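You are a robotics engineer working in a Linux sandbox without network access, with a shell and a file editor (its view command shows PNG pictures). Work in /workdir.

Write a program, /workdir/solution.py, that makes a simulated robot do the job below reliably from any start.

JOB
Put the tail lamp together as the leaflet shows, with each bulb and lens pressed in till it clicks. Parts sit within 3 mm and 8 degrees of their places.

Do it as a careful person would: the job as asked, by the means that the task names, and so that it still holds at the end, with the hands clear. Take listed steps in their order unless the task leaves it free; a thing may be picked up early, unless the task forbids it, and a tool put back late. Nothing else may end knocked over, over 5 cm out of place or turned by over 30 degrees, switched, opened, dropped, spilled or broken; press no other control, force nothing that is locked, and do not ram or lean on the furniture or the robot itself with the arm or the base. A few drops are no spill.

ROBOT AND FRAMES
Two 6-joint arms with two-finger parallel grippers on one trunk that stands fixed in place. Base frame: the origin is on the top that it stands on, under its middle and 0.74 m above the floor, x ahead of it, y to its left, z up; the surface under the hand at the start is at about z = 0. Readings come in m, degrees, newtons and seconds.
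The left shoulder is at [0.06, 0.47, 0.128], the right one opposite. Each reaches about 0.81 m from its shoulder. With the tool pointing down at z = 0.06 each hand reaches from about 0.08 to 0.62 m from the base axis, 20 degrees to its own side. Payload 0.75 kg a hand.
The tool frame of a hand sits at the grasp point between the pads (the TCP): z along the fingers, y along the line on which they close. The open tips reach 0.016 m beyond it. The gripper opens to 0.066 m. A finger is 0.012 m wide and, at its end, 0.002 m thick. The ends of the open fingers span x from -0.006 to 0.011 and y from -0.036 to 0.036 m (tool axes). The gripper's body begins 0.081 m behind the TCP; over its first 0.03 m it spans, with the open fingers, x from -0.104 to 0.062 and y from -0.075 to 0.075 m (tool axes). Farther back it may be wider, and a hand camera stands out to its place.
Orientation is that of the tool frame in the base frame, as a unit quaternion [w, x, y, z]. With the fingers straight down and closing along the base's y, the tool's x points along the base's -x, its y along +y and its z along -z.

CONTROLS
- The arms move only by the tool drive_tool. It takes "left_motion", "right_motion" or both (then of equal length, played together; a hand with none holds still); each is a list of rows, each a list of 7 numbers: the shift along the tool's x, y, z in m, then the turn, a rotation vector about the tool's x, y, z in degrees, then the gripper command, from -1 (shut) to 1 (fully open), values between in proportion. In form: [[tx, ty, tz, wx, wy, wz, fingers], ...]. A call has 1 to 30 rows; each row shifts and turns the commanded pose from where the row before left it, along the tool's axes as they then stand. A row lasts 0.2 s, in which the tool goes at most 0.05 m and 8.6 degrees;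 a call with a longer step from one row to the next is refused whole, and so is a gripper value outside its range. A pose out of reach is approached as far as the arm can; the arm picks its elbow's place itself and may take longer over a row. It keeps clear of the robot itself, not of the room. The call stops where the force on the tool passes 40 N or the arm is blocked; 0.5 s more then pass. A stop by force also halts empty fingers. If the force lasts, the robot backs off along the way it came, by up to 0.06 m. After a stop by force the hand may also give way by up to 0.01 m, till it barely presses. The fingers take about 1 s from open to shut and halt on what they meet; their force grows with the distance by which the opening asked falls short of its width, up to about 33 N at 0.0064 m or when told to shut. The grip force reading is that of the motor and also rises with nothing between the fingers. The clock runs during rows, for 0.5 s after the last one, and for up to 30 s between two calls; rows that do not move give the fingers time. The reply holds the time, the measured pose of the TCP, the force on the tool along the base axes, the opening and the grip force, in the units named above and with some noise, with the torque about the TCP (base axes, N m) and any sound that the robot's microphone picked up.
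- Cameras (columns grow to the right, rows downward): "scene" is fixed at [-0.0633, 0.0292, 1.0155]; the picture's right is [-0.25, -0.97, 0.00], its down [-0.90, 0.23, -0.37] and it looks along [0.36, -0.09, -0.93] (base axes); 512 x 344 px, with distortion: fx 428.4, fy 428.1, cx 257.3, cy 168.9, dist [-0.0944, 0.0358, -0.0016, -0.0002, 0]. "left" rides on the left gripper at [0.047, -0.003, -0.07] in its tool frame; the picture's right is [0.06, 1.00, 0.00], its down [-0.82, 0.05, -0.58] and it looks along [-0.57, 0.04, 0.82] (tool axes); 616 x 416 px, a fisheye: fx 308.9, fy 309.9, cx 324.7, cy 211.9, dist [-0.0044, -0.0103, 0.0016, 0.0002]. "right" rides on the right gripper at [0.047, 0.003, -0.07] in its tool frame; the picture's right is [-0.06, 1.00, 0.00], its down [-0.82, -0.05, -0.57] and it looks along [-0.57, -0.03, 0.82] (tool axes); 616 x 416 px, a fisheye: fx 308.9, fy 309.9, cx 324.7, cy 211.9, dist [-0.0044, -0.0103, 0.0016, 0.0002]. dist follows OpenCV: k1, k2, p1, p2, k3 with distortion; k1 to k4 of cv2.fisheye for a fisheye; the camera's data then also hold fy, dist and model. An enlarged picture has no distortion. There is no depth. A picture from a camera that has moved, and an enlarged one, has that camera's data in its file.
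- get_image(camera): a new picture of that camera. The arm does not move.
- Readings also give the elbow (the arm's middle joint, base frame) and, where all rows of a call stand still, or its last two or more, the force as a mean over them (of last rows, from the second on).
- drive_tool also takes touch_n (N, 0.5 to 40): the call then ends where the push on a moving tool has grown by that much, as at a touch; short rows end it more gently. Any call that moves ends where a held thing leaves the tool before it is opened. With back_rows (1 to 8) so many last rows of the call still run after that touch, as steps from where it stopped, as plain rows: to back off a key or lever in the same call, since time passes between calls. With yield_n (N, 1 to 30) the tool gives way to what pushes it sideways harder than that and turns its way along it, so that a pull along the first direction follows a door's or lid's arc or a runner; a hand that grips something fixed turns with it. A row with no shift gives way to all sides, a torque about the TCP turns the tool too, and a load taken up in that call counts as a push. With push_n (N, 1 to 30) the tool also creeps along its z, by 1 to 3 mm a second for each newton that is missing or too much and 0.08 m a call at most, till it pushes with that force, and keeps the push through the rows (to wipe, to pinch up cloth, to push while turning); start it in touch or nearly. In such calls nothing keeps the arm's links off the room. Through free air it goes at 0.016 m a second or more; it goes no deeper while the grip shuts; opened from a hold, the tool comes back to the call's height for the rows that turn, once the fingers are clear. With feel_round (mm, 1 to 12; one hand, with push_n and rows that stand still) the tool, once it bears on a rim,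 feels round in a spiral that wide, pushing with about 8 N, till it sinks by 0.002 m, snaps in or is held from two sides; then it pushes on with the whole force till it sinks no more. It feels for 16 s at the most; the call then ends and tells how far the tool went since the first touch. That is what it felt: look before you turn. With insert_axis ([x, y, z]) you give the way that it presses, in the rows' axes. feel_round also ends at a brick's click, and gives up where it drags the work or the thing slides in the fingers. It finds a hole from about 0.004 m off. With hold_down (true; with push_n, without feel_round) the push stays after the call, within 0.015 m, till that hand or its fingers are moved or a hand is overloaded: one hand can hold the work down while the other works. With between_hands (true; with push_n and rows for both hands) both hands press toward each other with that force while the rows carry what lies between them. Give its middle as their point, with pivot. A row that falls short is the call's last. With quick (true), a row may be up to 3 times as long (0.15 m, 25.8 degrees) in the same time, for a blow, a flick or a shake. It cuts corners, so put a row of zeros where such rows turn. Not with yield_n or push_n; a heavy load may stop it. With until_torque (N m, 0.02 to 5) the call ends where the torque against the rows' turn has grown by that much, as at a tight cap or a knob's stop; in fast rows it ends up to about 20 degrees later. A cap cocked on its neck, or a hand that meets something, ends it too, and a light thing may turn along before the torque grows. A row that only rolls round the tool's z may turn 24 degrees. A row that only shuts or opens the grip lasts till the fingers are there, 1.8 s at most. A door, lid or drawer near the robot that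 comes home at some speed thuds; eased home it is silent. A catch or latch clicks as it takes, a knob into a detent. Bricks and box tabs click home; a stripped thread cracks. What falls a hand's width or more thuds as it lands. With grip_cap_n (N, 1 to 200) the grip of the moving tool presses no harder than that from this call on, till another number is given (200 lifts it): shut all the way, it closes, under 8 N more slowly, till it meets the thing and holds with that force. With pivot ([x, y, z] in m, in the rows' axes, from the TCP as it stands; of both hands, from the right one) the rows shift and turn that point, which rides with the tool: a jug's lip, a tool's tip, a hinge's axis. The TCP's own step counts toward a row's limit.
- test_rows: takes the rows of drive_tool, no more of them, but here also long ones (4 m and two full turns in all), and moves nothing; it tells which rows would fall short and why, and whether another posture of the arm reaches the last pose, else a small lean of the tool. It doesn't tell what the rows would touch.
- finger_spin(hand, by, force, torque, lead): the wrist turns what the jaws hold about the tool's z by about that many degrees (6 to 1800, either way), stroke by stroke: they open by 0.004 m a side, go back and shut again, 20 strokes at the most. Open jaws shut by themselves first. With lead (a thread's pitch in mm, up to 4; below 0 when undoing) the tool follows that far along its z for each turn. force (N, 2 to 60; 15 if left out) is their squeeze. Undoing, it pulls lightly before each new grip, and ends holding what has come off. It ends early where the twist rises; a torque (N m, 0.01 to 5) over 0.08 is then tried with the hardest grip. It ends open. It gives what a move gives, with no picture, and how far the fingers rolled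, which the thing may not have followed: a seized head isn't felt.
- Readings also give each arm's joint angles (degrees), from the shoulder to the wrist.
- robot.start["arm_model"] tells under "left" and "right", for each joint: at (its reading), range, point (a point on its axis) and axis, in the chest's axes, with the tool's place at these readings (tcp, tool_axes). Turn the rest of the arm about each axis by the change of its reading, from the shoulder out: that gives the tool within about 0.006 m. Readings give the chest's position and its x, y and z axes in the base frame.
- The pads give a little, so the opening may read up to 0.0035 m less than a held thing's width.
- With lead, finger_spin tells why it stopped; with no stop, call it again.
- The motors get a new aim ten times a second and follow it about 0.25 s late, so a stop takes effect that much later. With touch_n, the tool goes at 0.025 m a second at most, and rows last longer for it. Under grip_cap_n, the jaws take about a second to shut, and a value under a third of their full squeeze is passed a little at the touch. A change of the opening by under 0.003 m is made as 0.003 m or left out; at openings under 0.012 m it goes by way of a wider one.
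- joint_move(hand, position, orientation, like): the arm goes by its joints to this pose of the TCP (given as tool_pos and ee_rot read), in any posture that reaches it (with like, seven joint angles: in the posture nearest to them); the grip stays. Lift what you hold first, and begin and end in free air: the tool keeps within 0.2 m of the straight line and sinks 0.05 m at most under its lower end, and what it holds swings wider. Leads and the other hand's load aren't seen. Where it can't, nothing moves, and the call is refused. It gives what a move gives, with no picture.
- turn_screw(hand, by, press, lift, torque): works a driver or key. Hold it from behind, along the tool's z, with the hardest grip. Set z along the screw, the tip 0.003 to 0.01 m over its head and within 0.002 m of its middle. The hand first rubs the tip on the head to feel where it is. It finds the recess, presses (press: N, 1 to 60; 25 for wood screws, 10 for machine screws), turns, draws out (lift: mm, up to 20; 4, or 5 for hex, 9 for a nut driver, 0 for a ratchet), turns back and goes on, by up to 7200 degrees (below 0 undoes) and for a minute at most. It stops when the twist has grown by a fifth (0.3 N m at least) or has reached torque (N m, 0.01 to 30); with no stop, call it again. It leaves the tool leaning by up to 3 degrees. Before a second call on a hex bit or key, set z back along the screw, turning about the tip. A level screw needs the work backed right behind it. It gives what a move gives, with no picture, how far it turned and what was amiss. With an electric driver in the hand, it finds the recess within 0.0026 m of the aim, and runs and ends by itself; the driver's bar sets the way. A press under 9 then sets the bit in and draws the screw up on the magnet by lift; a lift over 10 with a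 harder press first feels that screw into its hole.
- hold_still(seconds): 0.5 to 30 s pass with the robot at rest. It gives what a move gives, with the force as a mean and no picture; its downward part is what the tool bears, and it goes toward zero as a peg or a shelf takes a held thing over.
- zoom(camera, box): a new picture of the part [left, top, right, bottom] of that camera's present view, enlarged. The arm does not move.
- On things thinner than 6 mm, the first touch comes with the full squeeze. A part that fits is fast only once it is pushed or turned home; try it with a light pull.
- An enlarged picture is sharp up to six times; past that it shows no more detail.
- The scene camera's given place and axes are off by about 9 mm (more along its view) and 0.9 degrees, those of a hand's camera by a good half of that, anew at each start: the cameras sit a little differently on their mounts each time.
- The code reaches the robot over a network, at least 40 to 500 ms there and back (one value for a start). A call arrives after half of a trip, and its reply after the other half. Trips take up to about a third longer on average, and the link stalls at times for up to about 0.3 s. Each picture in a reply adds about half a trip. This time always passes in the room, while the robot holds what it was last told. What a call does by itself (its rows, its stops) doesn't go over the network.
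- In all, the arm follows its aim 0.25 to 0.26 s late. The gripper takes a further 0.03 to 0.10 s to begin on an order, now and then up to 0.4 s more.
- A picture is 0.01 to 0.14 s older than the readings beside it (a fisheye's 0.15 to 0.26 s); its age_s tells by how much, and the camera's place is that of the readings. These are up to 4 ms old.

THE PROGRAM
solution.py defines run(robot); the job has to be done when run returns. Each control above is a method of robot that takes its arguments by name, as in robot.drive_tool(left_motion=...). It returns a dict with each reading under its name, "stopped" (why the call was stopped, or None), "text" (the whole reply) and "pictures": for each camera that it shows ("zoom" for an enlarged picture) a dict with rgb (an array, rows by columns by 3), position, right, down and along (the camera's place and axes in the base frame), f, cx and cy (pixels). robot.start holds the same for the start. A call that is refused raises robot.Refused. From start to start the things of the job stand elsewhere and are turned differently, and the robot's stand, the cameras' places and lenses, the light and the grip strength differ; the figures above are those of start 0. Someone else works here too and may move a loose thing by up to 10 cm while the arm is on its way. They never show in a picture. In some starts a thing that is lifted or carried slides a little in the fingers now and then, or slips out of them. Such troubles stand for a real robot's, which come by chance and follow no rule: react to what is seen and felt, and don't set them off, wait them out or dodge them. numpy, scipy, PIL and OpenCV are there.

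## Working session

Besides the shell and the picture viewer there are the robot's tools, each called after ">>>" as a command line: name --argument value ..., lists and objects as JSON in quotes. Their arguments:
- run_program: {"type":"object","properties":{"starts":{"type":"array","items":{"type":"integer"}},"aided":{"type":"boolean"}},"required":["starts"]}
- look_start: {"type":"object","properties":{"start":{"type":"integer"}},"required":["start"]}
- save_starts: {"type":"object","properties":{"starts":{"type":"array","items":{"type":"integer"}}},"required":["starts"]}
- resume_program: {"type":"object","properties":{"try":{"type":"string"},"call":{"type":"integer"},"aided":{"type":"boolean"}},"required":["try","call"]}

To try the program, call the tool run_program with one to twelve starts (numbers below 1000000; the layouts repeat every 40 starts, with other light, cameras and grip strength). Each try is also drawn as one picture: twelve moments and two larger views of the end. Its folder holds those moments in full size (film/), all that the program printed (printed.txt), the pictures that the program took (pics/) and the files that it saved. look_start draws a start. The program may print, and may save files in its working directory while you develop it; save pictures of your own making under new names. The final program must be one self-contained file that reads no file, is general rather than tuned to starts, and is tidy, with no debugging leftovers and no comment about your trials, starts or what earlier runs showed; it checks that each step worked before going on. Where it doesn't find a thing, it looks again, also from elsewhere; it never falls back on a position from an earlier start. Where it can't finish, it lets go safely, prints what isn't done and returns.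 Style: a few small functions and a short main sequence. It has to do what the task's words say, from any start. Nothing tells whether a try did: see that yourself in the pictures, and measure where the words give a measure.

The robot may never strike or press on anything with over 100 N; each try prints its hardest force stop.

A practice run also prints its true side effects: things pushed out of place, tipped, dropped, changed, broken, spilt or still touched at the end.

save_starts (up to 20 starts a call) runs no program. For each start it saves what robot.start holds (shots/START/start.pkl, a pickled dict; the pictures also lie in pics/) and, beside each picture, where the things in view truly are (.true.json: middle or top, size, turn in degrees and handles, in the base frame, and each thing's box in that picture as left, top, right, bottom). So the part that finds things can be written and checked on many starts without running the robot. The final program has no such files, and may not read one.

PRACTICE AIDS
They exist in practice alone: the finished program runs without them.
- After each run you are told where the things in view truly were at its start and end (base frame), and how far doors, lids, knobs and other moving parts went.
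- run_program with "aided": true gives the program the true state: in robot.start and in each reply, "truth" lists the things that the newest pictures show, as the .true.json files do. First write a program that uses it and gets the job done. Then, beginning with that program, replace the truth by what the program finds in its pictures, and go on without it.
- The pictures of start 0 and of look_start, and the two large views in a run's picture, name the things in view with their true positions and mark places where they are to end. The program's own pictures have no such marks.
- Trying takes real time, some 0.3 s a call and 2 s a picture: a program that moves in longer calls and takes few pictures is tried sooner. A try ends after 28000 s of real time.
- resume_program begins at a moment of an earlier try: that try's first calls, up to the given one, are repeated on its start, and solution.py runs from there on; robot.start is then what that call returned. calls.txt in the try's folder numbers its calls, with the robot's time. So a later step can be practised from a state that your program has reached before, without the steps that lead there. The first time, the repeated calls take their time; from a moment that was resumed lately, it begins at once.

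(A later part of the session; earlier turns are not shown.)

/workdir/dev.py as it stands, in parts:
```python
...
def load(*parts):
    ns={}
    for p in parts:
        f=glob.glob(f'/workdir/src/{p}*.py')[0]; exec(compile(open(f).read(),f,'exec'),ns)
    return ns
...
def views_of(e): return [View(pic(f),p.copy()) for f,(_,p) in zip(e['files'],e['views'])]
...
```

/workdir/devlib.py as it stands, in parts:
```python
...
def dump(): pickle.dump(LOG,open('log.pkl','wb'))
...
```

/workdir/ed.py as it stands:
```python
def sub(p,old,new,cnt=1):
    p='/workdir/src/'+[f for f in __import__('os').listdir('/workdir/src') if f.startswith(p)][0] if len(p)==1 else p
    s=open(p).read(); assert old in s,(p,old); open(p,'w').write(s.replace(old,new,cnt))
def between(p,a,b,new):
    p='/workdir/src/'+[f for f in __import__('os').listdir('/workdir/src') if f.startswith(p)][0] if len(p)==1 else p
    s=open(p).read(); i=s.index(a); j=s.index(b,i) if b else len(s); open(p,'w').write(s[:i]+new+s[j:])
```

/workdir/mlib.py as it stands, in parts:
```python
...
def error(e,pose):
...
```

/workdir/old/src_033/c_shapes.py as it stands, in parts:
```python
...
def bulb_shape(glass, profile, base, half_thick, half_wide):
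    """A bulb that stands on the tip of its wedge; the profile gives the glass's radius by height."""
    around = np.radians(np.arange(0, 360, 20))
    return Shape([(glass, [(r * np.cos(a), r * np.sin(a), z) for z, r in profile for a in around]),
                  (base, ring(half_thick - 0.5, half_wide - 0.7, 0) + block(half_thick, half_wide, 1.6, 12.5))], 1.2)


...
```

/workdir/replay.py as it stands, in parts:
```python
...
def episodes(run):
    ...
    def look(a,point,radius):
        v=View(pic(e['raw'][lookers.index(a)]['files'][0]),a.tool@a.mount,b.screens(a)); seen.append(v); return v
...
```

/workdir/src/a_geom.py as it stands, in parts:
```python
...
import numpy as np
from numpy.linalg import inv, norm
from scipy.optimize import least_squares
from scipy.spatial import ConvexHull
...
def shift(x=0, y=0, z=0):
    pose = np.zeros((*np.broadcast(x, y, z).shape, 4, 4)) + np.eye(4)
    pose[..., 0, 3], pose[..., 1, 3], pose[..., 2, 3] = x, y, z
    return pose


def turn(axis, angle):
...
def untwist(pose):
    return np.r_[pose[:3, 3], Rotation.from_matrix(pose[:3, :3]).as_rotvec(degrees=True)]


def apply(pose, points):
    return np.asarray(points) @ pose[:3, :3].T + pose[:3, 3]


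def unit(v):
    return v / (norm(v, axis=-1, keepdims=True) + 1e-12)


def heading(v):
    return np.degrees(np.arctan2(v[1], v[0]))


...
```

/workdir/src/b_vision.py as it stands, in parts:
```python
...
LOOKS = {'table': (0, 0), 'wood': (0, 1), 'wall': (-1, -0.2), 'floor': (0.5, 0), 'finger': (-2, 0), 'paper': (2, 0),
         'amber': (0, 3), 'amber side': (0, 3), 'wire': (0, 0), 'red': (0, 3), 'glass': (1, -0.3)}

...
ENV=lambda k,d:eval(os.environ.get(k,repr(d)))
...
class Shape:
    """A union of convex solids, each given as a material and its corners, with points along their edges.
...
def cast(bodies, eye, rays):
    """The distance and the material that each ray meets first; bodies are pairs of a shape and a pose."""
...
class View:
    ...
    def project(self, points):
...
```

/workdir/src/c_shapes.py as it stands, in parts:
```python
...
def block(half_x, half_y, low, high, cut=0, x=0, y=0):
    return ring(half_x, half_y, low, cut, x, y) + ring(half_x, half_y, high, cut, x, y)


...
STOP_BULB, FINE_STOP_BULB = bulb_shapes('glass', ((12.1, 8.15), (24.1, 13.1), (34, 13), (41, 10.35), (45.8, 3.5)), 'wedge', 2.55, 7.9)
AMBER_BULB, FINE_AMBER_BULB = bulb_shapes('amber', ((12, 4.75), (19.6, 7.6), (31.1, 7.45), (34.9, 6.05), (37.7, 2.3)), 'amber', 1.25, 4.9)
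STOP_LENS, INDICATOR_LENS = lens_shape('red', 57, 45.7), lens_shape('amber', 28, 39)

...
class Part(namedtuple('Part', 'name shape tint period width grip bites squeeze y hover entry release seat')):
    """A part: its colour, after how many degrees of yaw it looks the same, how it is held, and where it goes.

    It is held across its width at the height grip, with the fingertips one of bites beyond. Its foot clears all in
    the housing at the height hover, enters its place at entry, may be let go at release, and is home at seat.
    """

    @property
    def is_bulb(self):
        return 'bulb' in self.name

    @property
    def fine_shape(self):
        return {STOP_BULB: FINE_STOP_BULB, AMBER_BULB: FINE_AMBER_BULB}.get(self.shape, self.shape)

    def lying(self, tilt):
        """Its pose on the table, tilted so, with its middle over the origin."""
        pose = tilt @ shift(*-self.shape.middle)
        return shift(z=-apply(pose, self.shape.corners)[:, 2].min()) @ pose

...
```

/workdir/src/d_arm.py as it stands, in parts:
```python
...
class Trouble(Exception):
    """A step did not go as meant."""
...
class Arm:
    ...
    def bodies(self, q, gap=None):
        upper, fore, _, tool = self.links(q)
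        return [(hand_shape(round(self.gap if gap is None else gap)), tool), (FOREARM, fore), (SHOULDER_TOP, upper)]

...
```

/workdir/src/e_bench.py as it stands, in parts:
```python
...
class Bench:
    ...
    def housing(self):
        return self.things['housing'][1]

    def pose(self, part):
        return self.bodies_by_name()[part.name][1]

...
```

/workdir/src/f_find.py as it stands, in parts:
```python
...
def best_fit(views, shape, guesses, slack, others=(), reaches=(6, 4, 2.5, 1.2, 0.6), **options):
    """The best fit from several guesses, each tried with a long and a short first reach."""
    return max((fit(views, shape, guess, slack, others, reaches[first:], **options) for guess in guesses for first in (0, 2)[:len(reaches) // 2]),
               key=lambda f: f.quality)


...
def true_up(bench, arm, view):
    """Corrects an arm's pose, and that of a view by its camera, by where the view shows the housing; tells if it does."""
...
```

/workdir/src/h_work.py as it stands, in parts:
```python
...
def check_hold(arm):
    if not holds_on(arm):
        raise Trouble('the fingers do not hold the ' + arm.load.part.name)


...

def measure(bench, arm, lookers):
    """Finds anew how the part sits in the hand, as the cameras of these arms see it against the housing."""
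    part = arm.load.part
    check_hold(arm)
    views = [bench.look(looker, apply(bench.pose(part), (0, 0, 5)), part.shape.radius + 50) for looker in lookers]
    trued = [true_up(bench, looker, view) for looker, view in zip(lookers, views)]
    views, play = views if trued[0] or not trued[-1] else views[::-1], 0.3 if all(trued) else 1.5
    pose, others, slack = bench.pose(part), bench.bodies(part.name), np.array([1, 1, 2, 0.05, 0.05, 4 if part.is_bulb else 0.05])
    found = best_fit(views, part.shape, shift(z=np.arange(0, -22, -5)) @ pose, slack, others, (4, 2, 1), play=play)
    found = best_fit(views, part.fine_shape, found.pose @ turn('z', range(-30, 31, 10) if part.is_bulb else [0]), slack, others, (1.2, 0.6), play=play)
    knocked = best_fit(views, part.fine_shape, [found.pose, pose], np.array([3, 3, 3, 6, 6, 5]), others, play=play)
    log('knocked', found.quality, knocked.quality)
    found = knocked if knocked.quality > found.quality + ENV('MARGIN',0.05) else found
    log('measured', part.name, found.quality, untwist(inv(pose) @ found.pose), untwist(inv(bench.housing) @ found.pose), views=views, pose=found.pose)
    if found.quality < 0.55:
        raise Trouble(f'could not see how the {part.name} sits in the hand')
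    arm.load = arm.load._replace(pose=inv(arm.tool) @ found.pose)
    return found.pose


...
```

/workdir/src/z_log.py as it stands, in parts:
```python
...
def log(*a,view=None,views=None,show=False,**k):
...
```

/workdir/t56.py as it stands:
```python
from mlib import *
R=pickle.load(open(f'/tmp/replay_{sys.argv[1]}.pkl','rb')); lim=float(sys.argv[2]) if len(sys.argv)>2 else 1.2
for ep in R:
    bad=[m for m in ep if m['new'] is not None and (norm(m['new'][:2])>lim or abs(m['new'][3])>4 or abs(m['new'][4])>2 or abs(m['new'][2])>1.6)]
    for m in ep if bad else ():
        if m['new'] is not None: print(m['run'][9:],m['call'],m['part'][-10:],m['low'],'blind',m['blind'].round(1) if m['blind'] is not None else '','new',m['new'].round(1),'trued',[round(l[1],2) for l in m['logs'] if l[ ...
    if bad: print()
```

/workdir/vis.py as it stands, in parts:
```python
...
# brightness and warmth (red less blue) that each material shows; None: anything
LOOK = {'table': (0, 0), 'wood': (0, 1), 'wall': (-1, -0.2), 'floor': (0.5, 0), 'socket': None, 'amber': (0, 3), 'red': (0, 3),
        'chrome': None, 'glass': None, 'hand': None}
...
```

View /workdir/v/a.png

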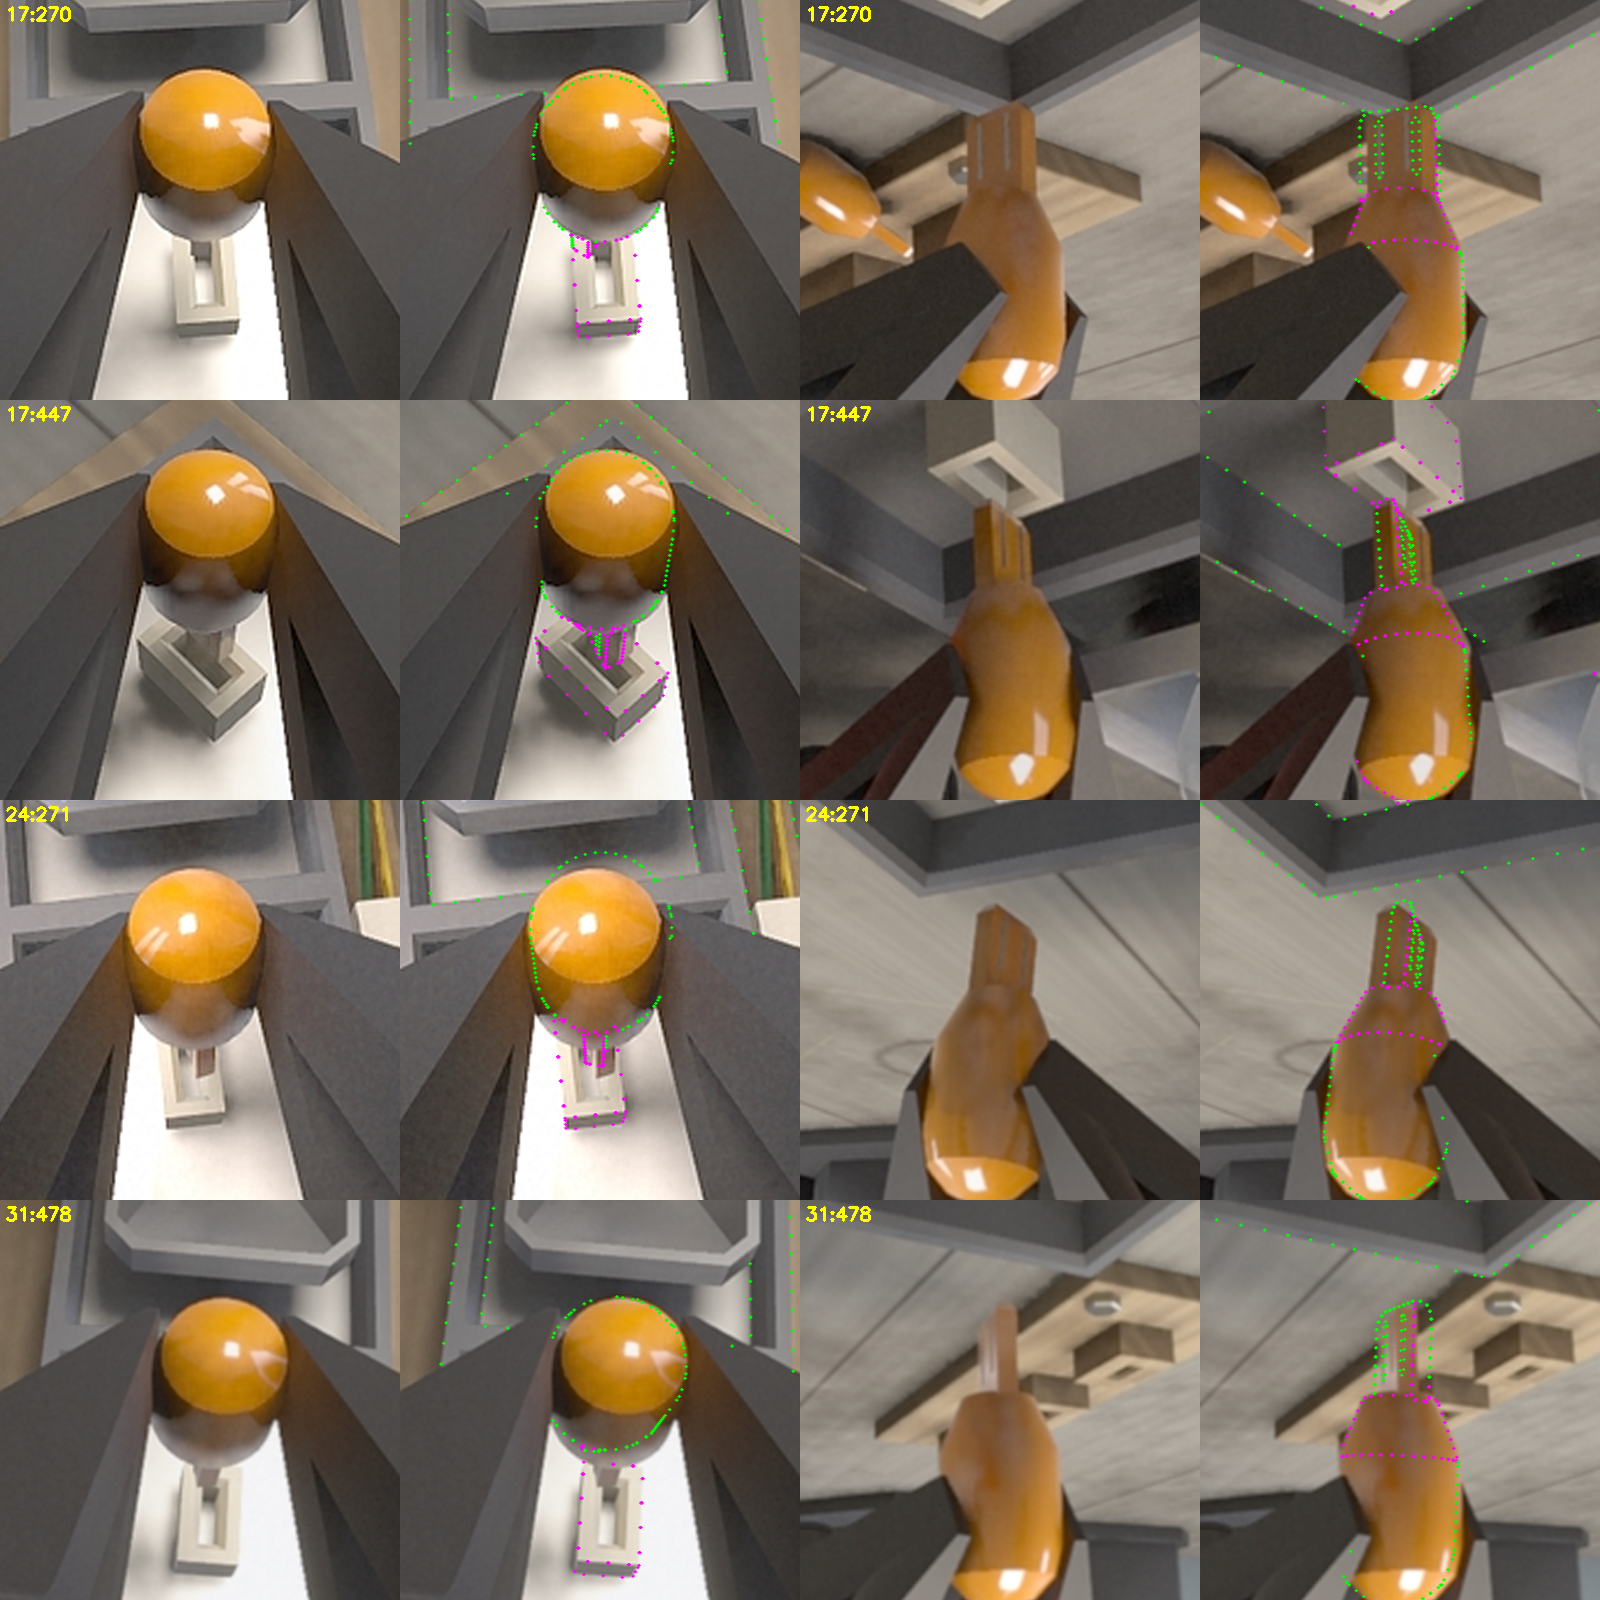

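```bash
cd /workdir && cat > t60.py <<'E'
from replay import *
from scipy.ndimage import gaussian_filter1d
def wedge_shape(hx,hy,wy): return Shape([('face',block(hx,hy,0,12)),('side',block(hx-.01,hy+.01,0,12)),*[('wire',block(hx+.01,.25,0,12,y=s*wy)) for s in (-1,1)]],99)
def data(kind):
  D=[]
  for run in sorted(glob.glob('runs/033_*')+glob.glob('runs/028_*')):
   for ep in list(episodes(run[5:])):
    if not ep['ms'] or kind not in ep['ms'][0]['tag'][1]: continue
    for e in ep['ms'][:6]:
        x=error(e,e['pose'])
        if len(e['raw'])<2 or x is None or e['low'] or abs(x[4])>3: continue
        v=views_of(e['raw'][1])[0]; v.pose=[p for c,p in e['views'] if c==e['raw'][1]['views'][0][0]][0]
        T=e['pose']@turn('z',-x[3]); facing=T@turn('z',heading(apply(inv(T),v.eye)))
        u=np.arange(-12,12.01,.1); strip=apply(facing,np.stack(np.broadcast_arrays(0,u,np.arange(3.5,7.6,.25)[:,None]),-1))
        tones,level=v.tones(v.project(strip),.7); rgb=cv2.remap(v.rgb,v.project(strip).astype('f'),None,cv2.INTER_CUBIC)
        D.append((run[5:]+':'+e['line'].split()[0],T,v.eye.copy(),facing,u,strip[8],tones.mean(0),rgb.mean(0),x[3]))
  return D
kind=sys.argv[1]; f=f'/tmp/wedge_{kind[:4]}.pkl'
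if not os.path.exists(f): pickle.dump(data(kind),open(f,'wb'))
D=pickle.load(open(f,'rb'))
def trial(hx,hy,wy,blur=3.5,mode=0,win=2.2,show=False):
    W=wedge_shape(hx,hy,wy); E=[];rolls=np.arange(-40,41,1.5); C=[]
    for name,T,eye,facing,u,line,tones,rgb,old in D:
        rays=unit(line-eye); keep=abs(u)<hy+win; prof=[tones,rgb,np.log(rgb+5),np.c_[np.log(rgb.sum(1))*.3,rgb/rgb.sum(1)[:,None]*3]][mode][keep]; res=[]
        for r in rolls:
            m=cast([(W,T@turn('z',r))],eye,rays)[1]
            B=gaussian_filter1d(np.float32([m==k for k in('face','side','wire')]+[(m=='table')&(u*s>0) for s in(-1,1)]),blur,axis=1)
            A=np.array([np.roll(B,o,1)[:,keep] for o in range(-12,13)]); x=np.linalg.solve(A@A.transpose(0,2,1)+1e-4*np.eye(5),A@prof)
            res.append(((A.transpose(0,2,1)@x-prof)**2).sum((1,2)).min())
        res=np.log(res); E.append(rolls[res.argmin()]); C.append(res-res.min())
        th=(heading(apply(inv(T),eye))+90)%180-90
        if show and abs(E[-1])>4.6: print(name,'theta %.0f'%th,'err',E[-1],'old %.0f'%old,'gain %.2f'%C[-1][abs(rolls)<3].min())
        C[-1]=th
    E=np.array(E); print(hx,hy,wy,blur,mode,win,'n',len(E),'|err| 50/90/100',np.percentile(abs(E),(50,90,100)),'>5:',(abs(E)>5).sum(),'bias %.1f'%np.median(E*np.sign(C)),'old',np.percentile([abs(d[-1]) for d in D],(50,90,100)),flush=True)
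exec(sys.argv[2])
E
python3 t60.py amber "for m in range(4): trial(1.2,4.85,2.37,mode=m)"
```

```text
1.2 4.85 2.37 3.5 0 2.2 n 237 |err| 50/90/100 [ 1.  4. 31.] >5: 20 bias 0.5 old [ 1.56 10.68 47.15]
1.2 4.85 2.37 3.5 1 2.2 n 237 |err| 50/90/100 [ 1.   5.2 31. ] >5: 24 bias 0.5 old [ 1.56 10.68 47.15]
1.2 4.85 2.37 3.5 2 2.2 n 237 |err| 50/90/100 [ 1.   8.  35.5] >5: 30 bias -0.5 old [ 1.56 10.68 47.15]
1.2 4.85 2.37 3.5 3 2.2 n 237 |err| 50/90/100 [ 1.   5.  35.5] >5: 23 bias 0.5 old [ 1.56 10.68 47.15]
```

```bash
cd /workdir && python3 t60.py amber "trial(1.2,4.85,2.37,show=True); trial(1.1,4.75,2.37); trial(1.2,4.85,2.37,win=1.2); trial(1.2,4.85,2.37,blur=2.5); trial(1.2,4.85,2.37,blur=4.5);trial(1.35,4.75,2.37)"
```

```text
028_start15:301 theta -89 err -16.0 old -1 gain 0.58
028_start15:304 theta -77 err 29.0 old 0 gain 0.79
028_start15:405 theta -89 err 6.5 old 0 gain 0.12
028_start16:182 theta 88 err 5.0 old -4 gain 0.21
028_start17:259 theta 87 err -22.0 old 2 gain 0.10
028_start17:375 theta 38 err -11.5 old -34 gain 0.39
028_start17:512 theta 89 err -17.5 old 0 gain 0.40
028_start17:610 theta 77 err -28.0 old -11 gain 0.13
028_start17:691 theta -86 err 12.5 old 6 gain 0.31
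028_start17:699 theta -88 err 8.0 old -1 gain 0.16
028_start17:703 theta -89 err -23.5 old -3 gain 0.47
028_start17:709 theta 88 err 15.5 old -6 gain 1.85
028_start19:565 theta 81 err 17.0 old 3 gain 0.64
028_start20:359 theta 87 err 15.5 old -3 gain 0.29
028_start20:365 theta 84 err 14.0 old 0 gain 0.07
028_start21:265 theta 89 err -19.0 old 3 gain 0.54
028_start21:270 theta -89 err 8.0 old 2 gain 0.34
028_start21:273 theta -90 err -22.0 old 1 gain 0.84
028_start5:289 theta 77 err 11.0 old 0 gain 0.34
028_start8:591 theta 75 err -31.0 old -1 gain 0.01
033_start17:267 theta -49 err -5.5 old 4 gain 0.02
1.2 4.85 2.37 3.5 0 2.2 n 237 |err| 50/90/100 [ 1.  4. 31.] >5: 20 bias 0.5 old [ 1.56 10.68 47.15]
1.1 4.75 2.37 3.5 0 2.2 n 237 |err| 50/90/100 [ 2.   6.7 32. ] >5: 30 bias 2.0 old [ 1.56 10.68 47.15]
1.2 4.85 2.37 3.5 0 1.2 n 237 |err| 50/90/100 [ 1.   3.5 31. ] >5: 19 bias 0.5 old [ 1.56 10.68 47.15]
1.2 4.85 2.37 2.5 0 2.2 n 237 |err| 50/90/100 [ 1.   4.  32.5] >5: 17 bias 0.5 old [ 1.56 10.68 47.15]
1.2 4.85 2.37 4.5 0 2.2 n 237 |err| 50/90/100 [ 1.   6.5 34. ] >5: 26 bias 0.5 old [ 1.56 10.68 47.15]
1.35 4.75 2.37 3.5 0 2.2 n 237 |err| 50/90/100 [ 1.   3.5 22. ] >5: 15 bias 0.5 old [ 1.56 10.68 47.15]
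```

```bash
cd /workdir && sed -i "s/        rays=unit(line-eye); keep/        if abs((heading(apply(inv(T),eye))+90)%180-90)>72: continue\n        rays=unit(line-eye); keep/" t60.py && python3 t60.py amber "trial(1.3,4.8,2.37,blur=3,win=1.5,show=True);trial(1.35,4.75,2.37,blur=3,win=1.5,show=True)" & cd /workdir; sleep 2; python3 t60.py "stop bulb" "trial(2.55,7.9,4,blur=3,win=2,show=True);trial(2.5,8.1,4,blur=3,win=2)"; wait
```

```text
028_start17:375 theta 38 err -13.0 old -34 gain 0.49
1.3 4.8 2.37 3 0 1.5 n 182 |err| 50/90/100 [ 1.  2. 13.] >5: 1 bias 0.5 old [ 1.56 10.68 47.15]
028_start16:146 theta -44 err 24.5 old -1 gain 0.04
028_start19:303 theta 59 err 8.0 old -0 gain 0.09
028_start21:150 theta 58 err -40.0 old -1 gain 0.75
028_start21:155 theta 57 err -25.0 old 1 gain 0.81
028_start21:160 theta 59 err -26.5 old 2 gain 0.54
028_start5:171 theta 61 err -40.0 old 1 gain 0.43
028_start5:176 theta 58 err -23.5 old -0 gain 1.10
033_start24:147 theta 47 err -23.5 old 1 gain 0.40
2.55 7.9 4 3 0 2 n 81 |err| 50/90/100 [ 1.   3.5 40. ] >5: 8 bias 0.5 old [0.95 2.36 7.53]
2.5 8.1 4 3 0 2 n 81 |err| 50/90/100 [ 1.   3.5 40. ] >5: 6 bias -0.5 old [0.95 2.36 7.53]
028_start17:375 theta 38 err -13.0 old -34 gain 0.49
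1.35 4.75 2.37 3 0 1.5 n 182 |err| 50/90/100 [ 1.  2. 13.] >5: 1 bias 0.5 old [ 1.56 10.68 47.15]
```

```bash
cd /workdir && cp old/src_033/c_shapes.py src/ && python3 - <<'E'
from ed import *
sub('b',"'amber': (0, 3), 'amber side': (0, 3), 'wire': (0, 0), 'red'","'amber': (0, 3), 'red'")
sub('c',"STOP_LENS, INDICATOR_LENS =","""HELD=bulb_shape(ENV('GL','amber'), ((12, 4.75), (19.6, 7.6), (31.1, 7.45), (34.9, 6.05), (37.7, 2.3)), ENV('WG','amber'), 1.35, 4.75)
AMBER_WEDGE = Shape([('face', block(1.35, 4.75, 0, 12)), ('side', block(1.34, 4.76, 0, 12))]
                    + [('wire', block(1.36, 0.25, 0, 12, y=y)) for y in (-2.37, 2.37)])
STOP_LENS, INDICATOR_LENS =""")
sub('c',"    def lying(self, tilt):","""    @property
    def fine_shape(self):
        return HELD if self.shape is AMBER_BULB else self.shape

    def lying(self, tilt):""")
sub('a',"from scipy.optimize","from scipy.ndimage import gaussian_filter1d\nfrom scipy.optimize")
sub('h',"def measure(",'''def wedge_roll(view, pose):
    """How far an amber bulb is turned about its axis from this pose, by how its wedge's faces and wires lie across a view."""
    across = np.arange(-6.3, 6.31, 0.1)
    strip = apply(pose @ turn('z', heading(apply(inv(pose), view.eye))), grid(0, across, np.arange(3.5, 7.6, 0.25)))
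    profile = view.tones(view.project(strip), 0.7)[0].mean(1)

    def misfit(roll):
        seen = cast([(AMBER_WEDGE, pose @ turn('z', roll))], view.eye, unit(strip.mean(1) - view.eye))[1]
        zones = [seen == name for name in ('face', 'side', 'wire')] + [(seen == 'table') & (across * s > 0) for s in (-1, 1)]
        zones = np.array([gaussian_filter1d(np.float32(zones), 3) @ np.eye(len(across), k=k) for k in range(-10, 11)])
        return min(norm(z.T @ np.linalg.lstsq(z.T, profile)[0] - profile) for z in zones) * (1 + (roll / 60) ** 2)

    return min(np.arange(-39, 40, 1.5), key=misfit)


def measure(''')
sub('h',"""        zones = np.array([gaussian_filter1d(np.float32(zones), 3) @ np.eye(len(across), k=k) for k in range(-10, 11)])
        return min(norm(z.T @ np.linalg.lstsq(z.T, profile)[0] - profile) for z in zones) * (1 + (roll / 60) ** 2)
""","""        shifted = sliding_window_view(gaussian_filter1d(np.float32(zones), 3).T, len(profile), 0).swapaxes(1, 2)
        return norm(shifted @ np.linalg.pinv(shifted) @ profile - profile, axis=(1, 2)).min() * (1 + (roll / 60) ** 2)
""")
sub('h',"across = np.arange(-6.3, 6.31, 0.1)","across = np.arange(-75, 76) / 10")
sub('h',"view.tones(view.project(strip), 0.7)[0].mean(1)","view.tones(view.project(strip), 0.7)[0].mean(1)[12:-12]")
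sub('a',"from numpy.linalg","from numpy.lib.stride_tricks import sliding_window_view\nfrom numpy.linalg")
sub('a',"def unit(v):",'''def grid(x, y, z):
    """The points with these coordinates; two of them are ranges."""
    return np.stack(np.meshgrid(x, y, z, indexing='ij'), -1).squeeze()


def unit(v):''')
between('h',"    pose, others, slack = bench.pose(part), bench.bodies(part.name), np.array([1, 1, 2","    log('measured'","""    pose, others, slack = bench.pose(part), bench.bodies(part.name), np.array([1, 1, 2, 0.05, 0.05, 6 if part.shape is STOP_BULB else 0.05])
    found = best_fit(views, part.fine_shape, shift(z=np.arange(5, -22, -5)) @ pose, slack, others, (4, 2.5, 1.2, 0.6), play=play)
    knocked = best_fit(views, part.fine_shape, [found.pose, pose], np.array([3, 3, 3, 6, 6, 5]), others, play=play)
    log('knocked', found.quality, knocked.quality)
    found = knocked if knocked.quality > found.quality + ENV('MARGIN',0.07) else found
    if part.shape is AMBER_BULB and found.pose[2, 3] > part.entry:
        aside = max(views, key=lambda view: norm(unit(view.eye - found.pose[:3, 3])[:2]))
        found = found._replace(pose=found.pose @ turn('z', wedge_roll(aside, found.pose)))
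""")
E
export N=3; time python3 replay.py a '033_*' "amber"; GL="'x'" WG="'y'" python3 replay.py b '033_*' "amber"|tail -1
```

```text
amber bulb low0 old n 87 lat  0.6  1.3  3.6 | z  0.4  1.1  3.4 | yaw  1.6 10.9 17.5 | tilt  0.7  2.2  6.8 
amber bulb low0 new n 87 lat  0.6  1.2  3.4 | z  0.4  0.8  2.7 | yaw  1.1  3.3 25.6 | tilt  0.4  1.0  2.9 | t 4.7
amber bulb low0 new n 87 lat  0.6  1.2  2.9 | z  0.4  1.1  2.3 | yaw  1.3  3.3 18.4 | tilt  0.4  1.0  1.5 | t 4.6
real	3m30.865s
user	6m12.350s
sys	0m30.346s
```

```bash
cd /workdir && python3 t56.py a | tr -s ' '; echo ======; python3 t56.py b | tr -s ' '
```

```text
14 307 amber bulb 0 blind [-0.3 1.2 -0.5 -2.3 0.5] new [0.3 0.9 0. 0.9 0.2] trued [0.83, 0.8] [0.86 0.86]
14 311 amber bulb 0 blind [ 0.3 0.8 -0.7 1.7 -0.2] new [ 0.6 1.1 -0.5 1.6 -0.3] trued [0.79, 0.81] [0.84 0.87]
14 317 amber bulb 0 blind [0.6 1. 0.2 0.8 0.4] new [0.1 1.2 0.6 1. 0.3] trued [0.78, 0.83] [0.88 0.89]

14 396 amber bulb 0 blind [-0.4 1.1 -0.1 -1. -0.2] new [ 0.5 0.3 0.2 2. -0.1] trued [0.83, 0.83] [0.84 0.82]
14 400 amber bulb 0 blind [-0.3 1. -0.4 1.6 1.2] new [-0.5 1.1 0. 1.8 1.4] trued [0.83, 0.81] [0.85 0.79]
14 404 amber bulb 0 blind [ 0.2 -0.5 0.8 2.3 -0.8] new [-0.4 -0.3 0.4 0.8 -0.8] trued [0.76, 0.83] [0.88 0.86]

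14 540 amber bulb 0 blind [-0.3 0.1 -0.1 0.2 -0.7] new [-1.4 -0.3 0.7 1.8 -0.8] trued [0.86, 0.72] [0.87 0.91]
14 543 amber bulb 0 blind [-0.6 -0.7 0.7 1.8 0. ] new [-0.5 -0.8 0.7 0.3 -0. ] trued [0.85, 0.76] [0.9 0.89]
14 549 amber bulb 0 blind [-0.9 -0.8 0.7 -0.4 0.3] new [ 0.3 -0.3 0.2 1.3 0.2] trued [0.9, 0.74] [0.86 0.87]

23 303 amber bulb 0 blind [-2.3 -2.3 1.3 -0.7 -1.1] new [ -0.5 -0.7 0.9 -10.9 -0.7] trued [0.78, 0.8] [0.9 0.9]
23 306 amber bulb 0 blind [ -0.3 -0.9 0.3 -10.5 -0.7] new [-0.5 -0.4 0.2 -0.1 -0.6] trued [0.81, 0.81] [0.83 0.86]
23 311 amber bulb 0 blind [-0.6 0.3 0.1 -0.3 -0.4] new [-0.4 -0.1 0. -0.3 -0.4] trued [0.83, 0.76] [0.91 0.88]

24 266 amber bulb 0 blind [-0.7 1.5 -3.6 -1.2 -0.1] new [ 0.5 3.4 1.6 -1.1 -0.1] trued [0.82, 0.75] [0.77 0.77]
24 271 amber bulb 0 blind [ 2. 1.3 0.8 -0.6 0. ] new [ 0.7 1.3 0.9 -0.3 -0.5] trued [0.78, 0.76] [0.75 0.8 ]
24 277 amber bulb 0 blind [ 0.7 1.9 0.8 -0.3 -0.3] new [ 0.4 0.4 0.6 -1.7 -2.9] trued [0.85, 0.76] [0.72 0.8 ]

24 360 amber bulb 0 blind [-1.1 -0. -0.7 1.8 -0.8] new [-0.1 0.1 0.1 3.2 -0.7] trued [0.63, 0.7] [0.87 0.89]
24 363 amber bulb 0 blind [-0.3 0.5 0.4 2.9 0. ] new [ 0.6 1.3 0.6 1.7 -0. ] trued [0.69, 0.76] [0.88 0.88]
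24 369 amber bulb 0 blind [ 0.9 0.7 0.3 1.5 -0.2] new [ 0.3 -0.3 0.4 1.5 0. ] trued [0.71, 0.74] [0.88 0.87]

25 230 amber bulb 0 blind [-0.3 0.3 0.4 19.1 -0.2] new [-1.1 -0.7 0.1 -0.4 0.1] trued [0.83, 0.81] [0.8 0.77]
25 236 amber bulb 0 blind [-0.5 0.7 0. -0.2 0.2] new [-0.5 -0.2 0.6 -0.5 0.2] trued [0.8, 0.82] [0.84 0.84]
25 240 amber bulb 0 blind [ 0.1 0.4 -0.2 -0.9 -0.2] new [ 0.1 0.4 -0.1 -0.8 -0. ] trued [0.82, 0.82] [0.85 0.85]

28 274 amber bulb 0 blind [-0.6 1.5 -0.4 -8.2 -0.4] new [-0.6 1. -0.3 0.8 -0.4] trued [0.79, 0.8] [0.9 0.87]
28 278 amber bulb 0 blind [0. 0.3 0.4 1.2 0.3] new [-0.3 0.6 0. -0.4 0.5] trued [0.82, 0.8] [0.88 0.89]
28 282 amber bulb 0 blind [-0.3 0.9 0. -0.8 0.1] new [-0.1 -0. 0.2 -0.8 -0.2] trued [0.82, 0.79] [0.88 0.89]

28 341 amber bulb 0 blind [-1. 2.6 0.9 -0.1 0.4] new [-0.3 0.3 0.8 -4.7 0.4] trued [0.83, 0.83] [0.86 0.87]
28 345 amber bulb 0 blind [ 0.2 0.1 0.4 -4.1 -0.3] new [ 0.2 0. 0.6 1.9 -0.5] trued [0.84, 0.85] [0.86 0.87]
28 351 amber bulb 0 blind [ 0.2 0.2 1. 1.8 -0.2] new [ 0. -0. 0.5 -1.3 -0.2] trued [0.84, 0.83] [0.87 0.87]

30 262 amber bulb 0 blind [-0. -1.5 -0. 1. 0.8] new [ 0.1 -0.9 0.6 -5.2 1. ] trued [0.85, 0.81] [0.85 0.85]
30 265 amber bulb 0 blind [ 0.4 -1.1 0.5 -5.5 0.1] new [ -0.1 -0.3 0.3 -20.5 0.1] trued [0.82, 0.84] [0.85 0.9 ]
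30 271 amber bulb 0 blind [ -0.3 -0.1 0.2 -19.5 -0.4] new [-0.5 -0. -0.3 -7.5 -0.3] trued [0.85, 0.79] [0.78 0.8 ]

31 478 amber bulb 0 blind [ -5.8 -1.3 -0.4 -13.3 -0.2] new [ 0.7 -1.1 2.7 -0.8 -0.3] trued [0.77, 0.79] [0.71 0.75]
31 482 amber bulb 0 blind [ 1. -1.3 2.4 -1.1 0.6] new [0. 1. 1.1 0.8 0.7] trued [0.82, 0.8] [0.67 0.77]
31 488 amber bulb 0 blind [-1.5 1. 0.5 0.7 0.2] new [-0.7 0.1 0.2 -0.7 0.4] trued [0.8, 0.77] [0.82 0.85]

7 377 amber bulb 0 blind [-1.6 0.6 -0.3 5.2 0.5] new [-1.1 0.6 1.3 -0.8 0.6] trued [0.7, 0.77] [0.79 0.85]
7 380 amber bulb 0 blind [-1.2 1.4 -0.3 -1.5 -1.2] new [-0.6 0.8 -0.8 -1.4 -0.9] trued [0.69, 0.76] [0.86 0.87]
7 386 amber bulb 0 blind [ 0.1 0.4 0.4 -1.2 -0.2] new [ 0.1 0.2 0.3 -1.2 0. ] trued [0.7, 0.74] [0.87 0.87]

7 759 amber bulb 0 blind [-0.6 -0.2 0.9 -1.1 -0.1] new [ 0.2 -0.4 0.8 16.9 -0.1] trued [0.82, 0.73] [0.83 0.87]
7 765 amber bulb 0 blind [-0.8 0.8 0.4 16.6 -0.1] new [-0.3 0.2 0.7 25.6 -0.1] trued [0.8, 0.74] [0.81 0.87]
7 771 amber bulb 0 blind [ 0.9 -0.3 0.4 26.1 -0. ] new [ 1. -1. 0.8 23.2 -0.1] trued [0.8, 0.76] [0.78 0.82]

8 228 amber bulb 0 blind [ 0.6 0.9 1.7 -17.6 -0.8] new [ 1.5 0.8 0.5 -2.9 -0.5] trued [0.73, 0.8] [0.8 0.8]
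8 232 amber bulb 0 blind [ 0.9 1.2 -0.1 -2.1 1. ] new [-0.7 -0.4 0.7 3.3 0.2] trued [0.7, 0.81] [0.84 0.92]
8 235 amber bulb 0 blind [-0.8 -0.2 1. 2.8 -0.3] new [-0.6 -0.3 0.8 1. -0. ] trued [0.74, 0.78] [0.84 0.86]

======
14 307 amber bulb 0 blind [-0.3 1.2 -0.5 -2.3 0.5] new [ 0.2 1.5 -0.1 0.9 0.2] trued [0.83, 0.8] [0.92 0.89]
14 311 amber bulb 0 blind [ 0.3 1.4 -0.8 1.7 -0.2] new [ 0.4 1.2 -0.6 1.6 -0.2] trued [0.78, 0.81] [0.89 0.91]
14 317 amber bulb 0 blind [0.4 1.1 0.1 0.8 0.5] new [0.4 1.1 0.3 1. 0.3] trued [0.79, 0.83] [0.9 0.92]

14 396 amber bulb 0 blind [-0.4 1.1 -0.1 -1. -0.2] new [ 0.2 0.7 0.3 2. -0.1] trued [0.83, 0.83] [0.88 0.89]
14 400 amber bulb 0 blind [-0.6 1.4 -0.3 1.6 1.2] new [-0.5 1.8 -0.3 1.8 1.3] trued [0.82, 0.81] [0.87 0.85]
14 404 amber bulb 0 blind [ 0.4 0.4 0.4 2.2 -0.8] new [ 0.1 -0.1 0.2 0.6 -0.8] trued [0.73, 0.83] [0.89 0.93]

17 330 amber bulb 0 blind [ 1.1 -0.4 0.7 1.6 -0.6] new [ 0.3 0.8 2. 2.8 -0.5] trued [0.76, 0.64] [0.89 0.89]
17 334 amber bulb 0 blind [0.6 1. 2. 2.5 0.7] new [0.6 0.8 2.3 2.8 0.8] trued [0.84, 0.66] [0.9 0.89]
17 340 amber bulb 0 blind [1. 0.5 2. 2.9 0.9] new [0.9 0.4 1.7 2.8 0.8] trued [0.82, 0.69] [0.86 0.89]

23 303 amber bulb 0 blind [-2.3 -2.3 1.3 -0.7 -1.1] new [ -0.5 -0.7 0.9 -10.9 -0.7] trued [0.78, 0.8] [0.94 0.94]
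23 306 amber bulb 0 blind [ -0.4 -1. 0.3 -10.5 -0.7] new [-0.3 -0.4 0.3 -0.1 -0.6] trued [0.81, 0.81] [0.88 0.93]
23 311 amber bulb 0 blind [-0.5 0.3 0.2 -0.3 -0.4] new [-0.4 0. 0. -0.4 -0.4] trued [0.83, 0.76] [0.94 0.93]

24 266 amber bulb 0 blind [-0.7 1.5 -3.6 -1.2 -0.1] new [ 0.6 2.9 1.8 -2.6 -0.1] trued [0.82, 0.75] [0.86 0.9 ]
24 271 amber bulb 0 blind [ 2.1 0.8 1.1 -2.1 0. ] new [ 0.5 0.9 1. -0.4 -0.6] trued [0.8, 0.76] [0.88 0.89]
24 277 amber bulb 0 blind [ 0.5 1.7 1.1 -0.3 -0.5] new [ 0.8 2. 1.7 -1.9 -0.6] trued [0.86, 0.77] [0.85 0.87]

28 274 amber bulb 0 blind [-0.6 1.5 -0.4 -8.2 -0.4] new [-0.4 1.2 -0.1 0.8 -0.4] trued [0.79, 0.8] [0.92 0.94]
28 278 amber bulb 0 blind [0.3 0.4 0.6 1.2 0.3] new [ 0.2 0.7 0.1 -0.4 0.5] trued [0.82, 0.8] [0.92 0.92]
28 282 amber bulb 0 blind [ 0.2 0.9 0.1 -0.8 0.2] new [ 0.2 0.1 0.4 -0.7 -0. ] trued [0.84, 0.79] [0.93 0.93]

28 341 amber bulb 0 blind [-1. 2.6 0.9 -0.1 0.4] new [-0.2 0. 0.8 -4.7 0.4] trued [0.83, 0.83] [0.92 0.92]
28 345 amber bulb 0 blind [ 0.2 -0.1 0.4 -4.1 -0.3] new [ 0.3 0.1 0.6 0.4 -0.5] trued [0.84, 0.85] [0.9 0.9]
28 351 amber bulb 0 blind [ 0.3 0.2 0.9 0.3 -0.2] new [ 0.1 -0.1 0.4 0.2 -0.2] trued [0.84, 0.83] [0.93 0.93]

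30 262 amber bulb 0 blind [-0. -1.5 -0. 1. 0.8] new [-0.1 -0.6 0.6 3.8 1. ] trued [0.85, 0.81] [0.9 0.93]
30 265 amber bulb 0 blind [ 0.2 -0.8 0.4 3.5 0.1] new [ 0.2 -0.2 0.3 17. 0.1] trued [0.82, 0.83] [0.9 0.93]
30 271 amber bulb 0 blind [-0. 0.1 0.2 18. -0.4] new [-0.1 -0.2 -0.2 18. -0.3] trued [0.85, 0.79] [0.86 0.87]

31 478 amber bulb 0 blind [ -5.8 -1.3 -0.4 -13.3 -0.2] new [ 0. 1. 2.2 -2.3 -0.3] trued [0.77, 0.79] [0.84 0.88]
31 482 amber bulb 0 blind [ 0.3 0.8 1.9 -2.6 0.6] new [0.4 1.2 1.3 0.5 0.4] trued [0.8, 0.8] [0.91 0.91]
31 488 amber bulb 0 blind [-1. 1.1 0.8 0.5 -0.2] new [-0.5 1. 1. -1. -0.1] trued [0.8, 0.78] [0.89 0.88]

7 377 amber bulb 0 blind [-1.6 0.6 -0.3 5.2 0.5] new [-1. 0.6 1.1 -0.8 0.6] trued [0.7, 0.77] [0.89 0.93]
7 380 amber bulb 0 blind [-1.1 1.4 -0.5 -1.5 -1.2] new [-1. 1.1 -0.7 -1.4 -0.9] trued [0.69, 0.76] [0.93 0.94]
7 386 amber bulb 0 blind [-0.4 0.7 0.4 -1.2 -0.2] new [-0.1 0.4 0.2 -1.2 0. ] trued [0.71, 0.75] [0.93 0.93]

7 759 amber bulb 0 blind [-0.6 -0.2 0.9 -1.1 -0.1] new [ 0.3 -0.3 1. 18.4 -0.1] trued [0.82, 0.73] [0.91 0.91]
7 765 amber bulb 0 blind [-0.7 1. 0.5 18.1 -0.1] new [-0.8 0.9 0.4 16.6 -0.1] trued [0.8, 0.74] [0.85 0.89]
7 771 amber bulb 0 blind [ 0.4 0.5 0.1 17.1 -0. ] new [ 0.4 -0.1 0.3 15.7 -0. ] trued [0.81, 0.76] [0.85 0.89]
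```

```bash
cd /workdir && python3 - <<'E'
from ed import *
between('c',"HELD=bulb_shape","AMBER_WEDGE","")
between('c',"    @property\n    def fine_shape","    def lying","")
between('h',"def measure(","def line_up",'''def measure(bench, arm, lookers):
    """Finds anew how the part sits in the hand, as the cameras of these arms see it against the housing.

    It may well have slid, and a bulb may have rolled; that it has tilted is believed only if that looks clearly better.
    """
    part = arm.load.part
    check_hold(arm)
    views = [bench.look(looker, apply(bench.pose(part), (0, 0, 5)), part.shape.radius + 50) for looker in lookers]
    trued = [true_up(bench, looker, view) for looker, view in zip(lookers, views)]
    order, play = views if trued[0] or not trued[-1] else views[::-1], ENV('PLAY',0.3) if all(trued) else 1.5
    pose, others = bench.pose(part), bench.bodies(part.name)
    upright = np.array([1, 1, 2, 0.05, 0.05, 6 if part.shape is STOP_BULB else 0.05])
    slid = best_fit(order, part.shape, shift(z=range(5, -21, -5)) @ pose, upright, others, (4, 2.5, 1.2, 0.6), play=play)
    tilted = best_fit(order, part.shape, [slid.pose, pose], np.array([3, 3, 3, 6, 6, 5]), others, play=play)
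    log('knocked', slid.quality, tilted.quality)
    found, quality = tilted if tilted.quality > slid.quality + ENV('MARGIN',0.08) else slid
    if part.shape is AMBER_BULB and found[2, 3] > part.entry and len(views) > 1:
        found = found @ turn('z', wedge_roll(views[1], found))
    log('measured', part.name, quality, untwist(inv(pose) @ found), untwist(inv(bench.housing) @ found), views=views, pose=found)
    if quality < 0.55:
        raise Trouble(f'could not see how the {part.name} sits in the hand')
    arm.load = arm.load._replace(pose=inv(arm.tool) @ found)
    return found


''')
E
export N=2; time python3 replay.py a '033_*' "e,b"
```

```text
reflector  low0 old n 24 lat  0.4  0.7  2.3 | z  0.4  0.7  0.9 | yaw  0.2  0.5  0.5 | tilt  0.3  0.6  0.7 
reflector  low0 new n 24 lat  0.4  0.9  2.1 | z  0.3  0.7  0.9 | yaw  0.2  0.4  0.5 | tilt  0.4  0.5  0.8 | t 6.2
stop bulb  low0 old n 23 lat  0.5  1.0  2.3 | z  0.3  0.7  1.4 | yaw  1.1  2.5  4.9 | tilt  0.4  0.8  1.0 
stop bulb  low0 new n 23 lat  0.6  0.9  1.3 | z  0.4  0.8  1.2 | yaw  1.5  5.4 18.8 | tilt  0.5  2.1  2.8 | t 4.8
amber bulb low0 old n 58 lat  0.6  1.3  3.0 | z  0.4  1.1  1.8 | yaw  1.6 10.8 14.0 | tilt  0.9  2.2  5.8 
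amber bulb low0 new n 58 lat  0.7  1.3  3.4 | z  0.4  0.9  2.7 | yaw  1.0  2.6  3.1 | tilt  0.5  1.0  1.5 | t 4.1
stop lens  low0 old n 20 lat  1.3  2.1  2.4 | z  0.3  0.8  1.1 | yaw  0.1  0.3  0.4 | tilt  0.4  1.0  1.9 
stop lens  low0 new n 20 lat  1.3  3.7  4.2 | z  0.7  1.8  5.1 | yaw  0.1  0.2  0.5 | tilt  0.4  0.8  1.2 | t 3.9
indicator  low0 old n 42 lat  0.8  2.6  3.6 | z  0.4  0.8  1.4 | yaw  0.2  0.6  0.9 | tilt  0.5  1.0  1.4 
indicator  low0 new n 42 lat  0.7  2.7  6.2 | z  0.6  0.9  1.1 | yaw  0.2  0.5  0.8 | tilt  0.4  0.8  1.5 | t 3.5
real	6m9.639s
user	12m3.229s
sys	0m2.556s
```

```bash
cd /workdir && python3 t56.py a 1.8 | tr -s ' ' | grep -v "amber bulb" | cat -s
```

```text
14 589 stop lens 0 blind [-0.2 0.1 0.2 0.4 0.6] new [-3.1 0.6 1.7 0.5 1. ] trued [0.76, 0.66] [0.78 0.8 ]
14 592 stop lens 0 blind [-3.4 0.7 0.9 0.2 1. ] new [-4. 1. 0.7 0.2 1.2] trued [0.76, 0.66] [0.77 0.82]

14 732 cator lens 0 blind [-1.1 0.3 -0.1 0.1 -0.2] new [-1. -5.8 -0.1 0.1 -0.2] trued [0.7, 0.83] [0.73 0.75]
14 736 cator lens 0 blind [ 0.1 -5.8 -0.3 -0.1 -0.1] new [ 2. -5.9 -1.1 0.1 -0. ] trued [0.7, 0.84] [0.63 0.7 ]

17 594 cator lens 0 blind [-1.2 0.4 0.4 -0.2 0.1] new [ 0.3 -0.5 0.7 -0.4 0.5] trued [0.77, 0.85] [0.86 0.82]
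17 598 cator lens 0 blind [ 0.4 -0.5 0.8 -0.1 0.1] new [ 1.9 -0. 0.6 -0. 0.8] trued [0.78, 0.86] [0.76 0.77]

24 411 stop lens 0 blind [-0.8 0.3 -0.6 -0.1 0.3] new [-1.3 1.4 -0.5 -0.1 0.3] trued [0, 0.61] [0.8 0.78]
24 414 stop lens 0 blind [-0.4 1. 0.1 -0. 0.2] new [-0.4 4.2 5.1 0. 0.7] trued [0.72, 0.64] [0.63 0.58]

24 481 cator lens 0 blind [-1.1 -1.2 0.3 0.6 0.6] new [-1. -3.4 0.4 0.6 0.3] trued [0.75, 0.89] [0.69 0.7 ]
24 484 cator lens 0 blind [-0.2 -4. -0.1 0.1 0.3] new [-0. -3.7 0. -0.1 0.1] trued [0.82, 0.87] [0.74 0.73]

24 552 cator lens 0 blind [-1. 0.2 -0.8 -0. 1. ] new [-1.9 -0.7 -0.5 -0.2 0.7] trued [0.78, 0.83] [0.83 0.83]
24 555 cator lens 0 blind [-0.8 -0.9 -0.9 -0.2 -0.6] new [-1. -0.9 -0. -0.1 -0.7] trued [0.78, 0.8] [0.8 0.82]

25 567 cator lens 0 blind [-0.4 -0.7 -0.4 0.1 1.1] new [ 0.3 -0.7 -0. 0. 0.8] trued [0.72, 0.84] [0.88 0.89]
25 570 cator lens 0 blind [-0.7 -1.9 0.5 -0.5 1.1] new [-0. -2.3 -1.1 -0.5 1.5] trued [0.74, 0.84] [0.75 0.76]

26 159 stop bulb 0 blind [-1.3 2.1 -0.8 -9.5 1.4] new [-1.1 0.7 -1. -6.1 1.7] trued [0.8, 0.83] [0.79 0.82]

28 386 stop lens 0 blind [-0.7 0.9 -0.5 -0.2 0.6] new [-1.6 -0.3 -1.1 -0.1 0.5] trued [0.84, 0.66] [0.84 0.84]
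28 389 stop lens 0 blind [-1.1 -1.2 -0.8 -0.2 -0.3] new [-1.9 -1.5 -2.2 -0.1 -0. ] trued [0.83, 0.66] [0.76 0.8 ]

30 214 stop bulb 0 blind [ 0.1 -2.4 -0.5 1.3 -2.5] new [ 0.3 -0.6 -0.1 1.5 -2.8] trued [0.86, 0.77] [0.82 0.84]
30 217 stop bulb 0 blind [ 0.8 -0. 0.5 0.6 2.5] new [ 0.4 -0.1 0.1 0.1 2.4] trued [0.86, 0.76] [0.82 0.85]

7 234 reflector 0 blind [-0.1 -0. 0.3 -0.4 0.2] new [-0. -0.3 0.9 -0.5 0.1] trued [0.86, 0.77] [0.89 0.89]
7 238 reflector 0 blind [-0.8 1.1 1. -0. -0.6] new [-1.2 1.7 0.6 0.3 -0.5] trued [0.86, 0.77] [0.9 0.9]

7 303 stop bulb 0 blind [ 0.1 -0.5 1.9 -1.1 0.6] new [ 0.6 -0.2 -0.7 2.2 0.4] trued [0.77, 0.67] [0.86 0.85]
7 306 stop bulb 0 blind [ 0.4 -0.6 -0.6 2.2 1.9] new [ 0.4 -0.8 -0.4 1.3 2.2] trued [0.79, 0.68] [0.87 0.88]

7 884 cator lens 0 blind [-1.2 1.2 -0.4 0.1 0.2] new [-1.2 -2.4 -0.9 0.5 0.2] trued [0.82, 0.53] [0.87 0.85]
7 888 cator lens 0 blind [-0.9 -2.4 -0.8 0.6 -0.3] new [ 0.2 0.2 0.9 0.1 -0.5] trued [0.86, 0.61] [0.9 0.9]

8 170 stop bulb 0 blind [ -0. -0.7 0.4 -12.7 -0.3] new [ -0.2 -0.1 0. -16.8 -0.2] trued [0.89, 0.78] [0.8 0.82]
8 174 stop bulb 0 blind [ -0.5 1. 0.2 -17. 0.2] new [ -0.5 0.2 0.8 -18.8 0.3] trued [0.89, 0.75] [0.78 0.82]

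8 353 stop lens 0 blind [-0.1 0.8 -0.5 0. 0.2] new [ 0.3 -0.4 0.6 0. 0.2] trued [0.48, 0.73] [0.86 0.86]
8 356 stop lens 0 blind [ 0.3 -0.2 0.6 -0.2 -0.1] new [ 3.3 1.6 1.1 -0.2 -0.4] trued [0.58, 0.72] [0.69 0.7 ]
```

```bash
cd /workdir && sed -i 's/p=apply(m\[.pose.\],(0,0,12)); c0=v.project(p); r=v.scale(p)\*(part.shape.radius+6)/p=apply(m["pose"],(0,0,12)); c0=v.project(p); r=v.scale(p)*(part.shape.radius+int(os.environ.get("R",6)))/; s/part.fine_shape/part.shape/' t59.py && R=45 python3 t59.py a 14:589 14:732 24:484 24:414
```

```text
(no output)
```

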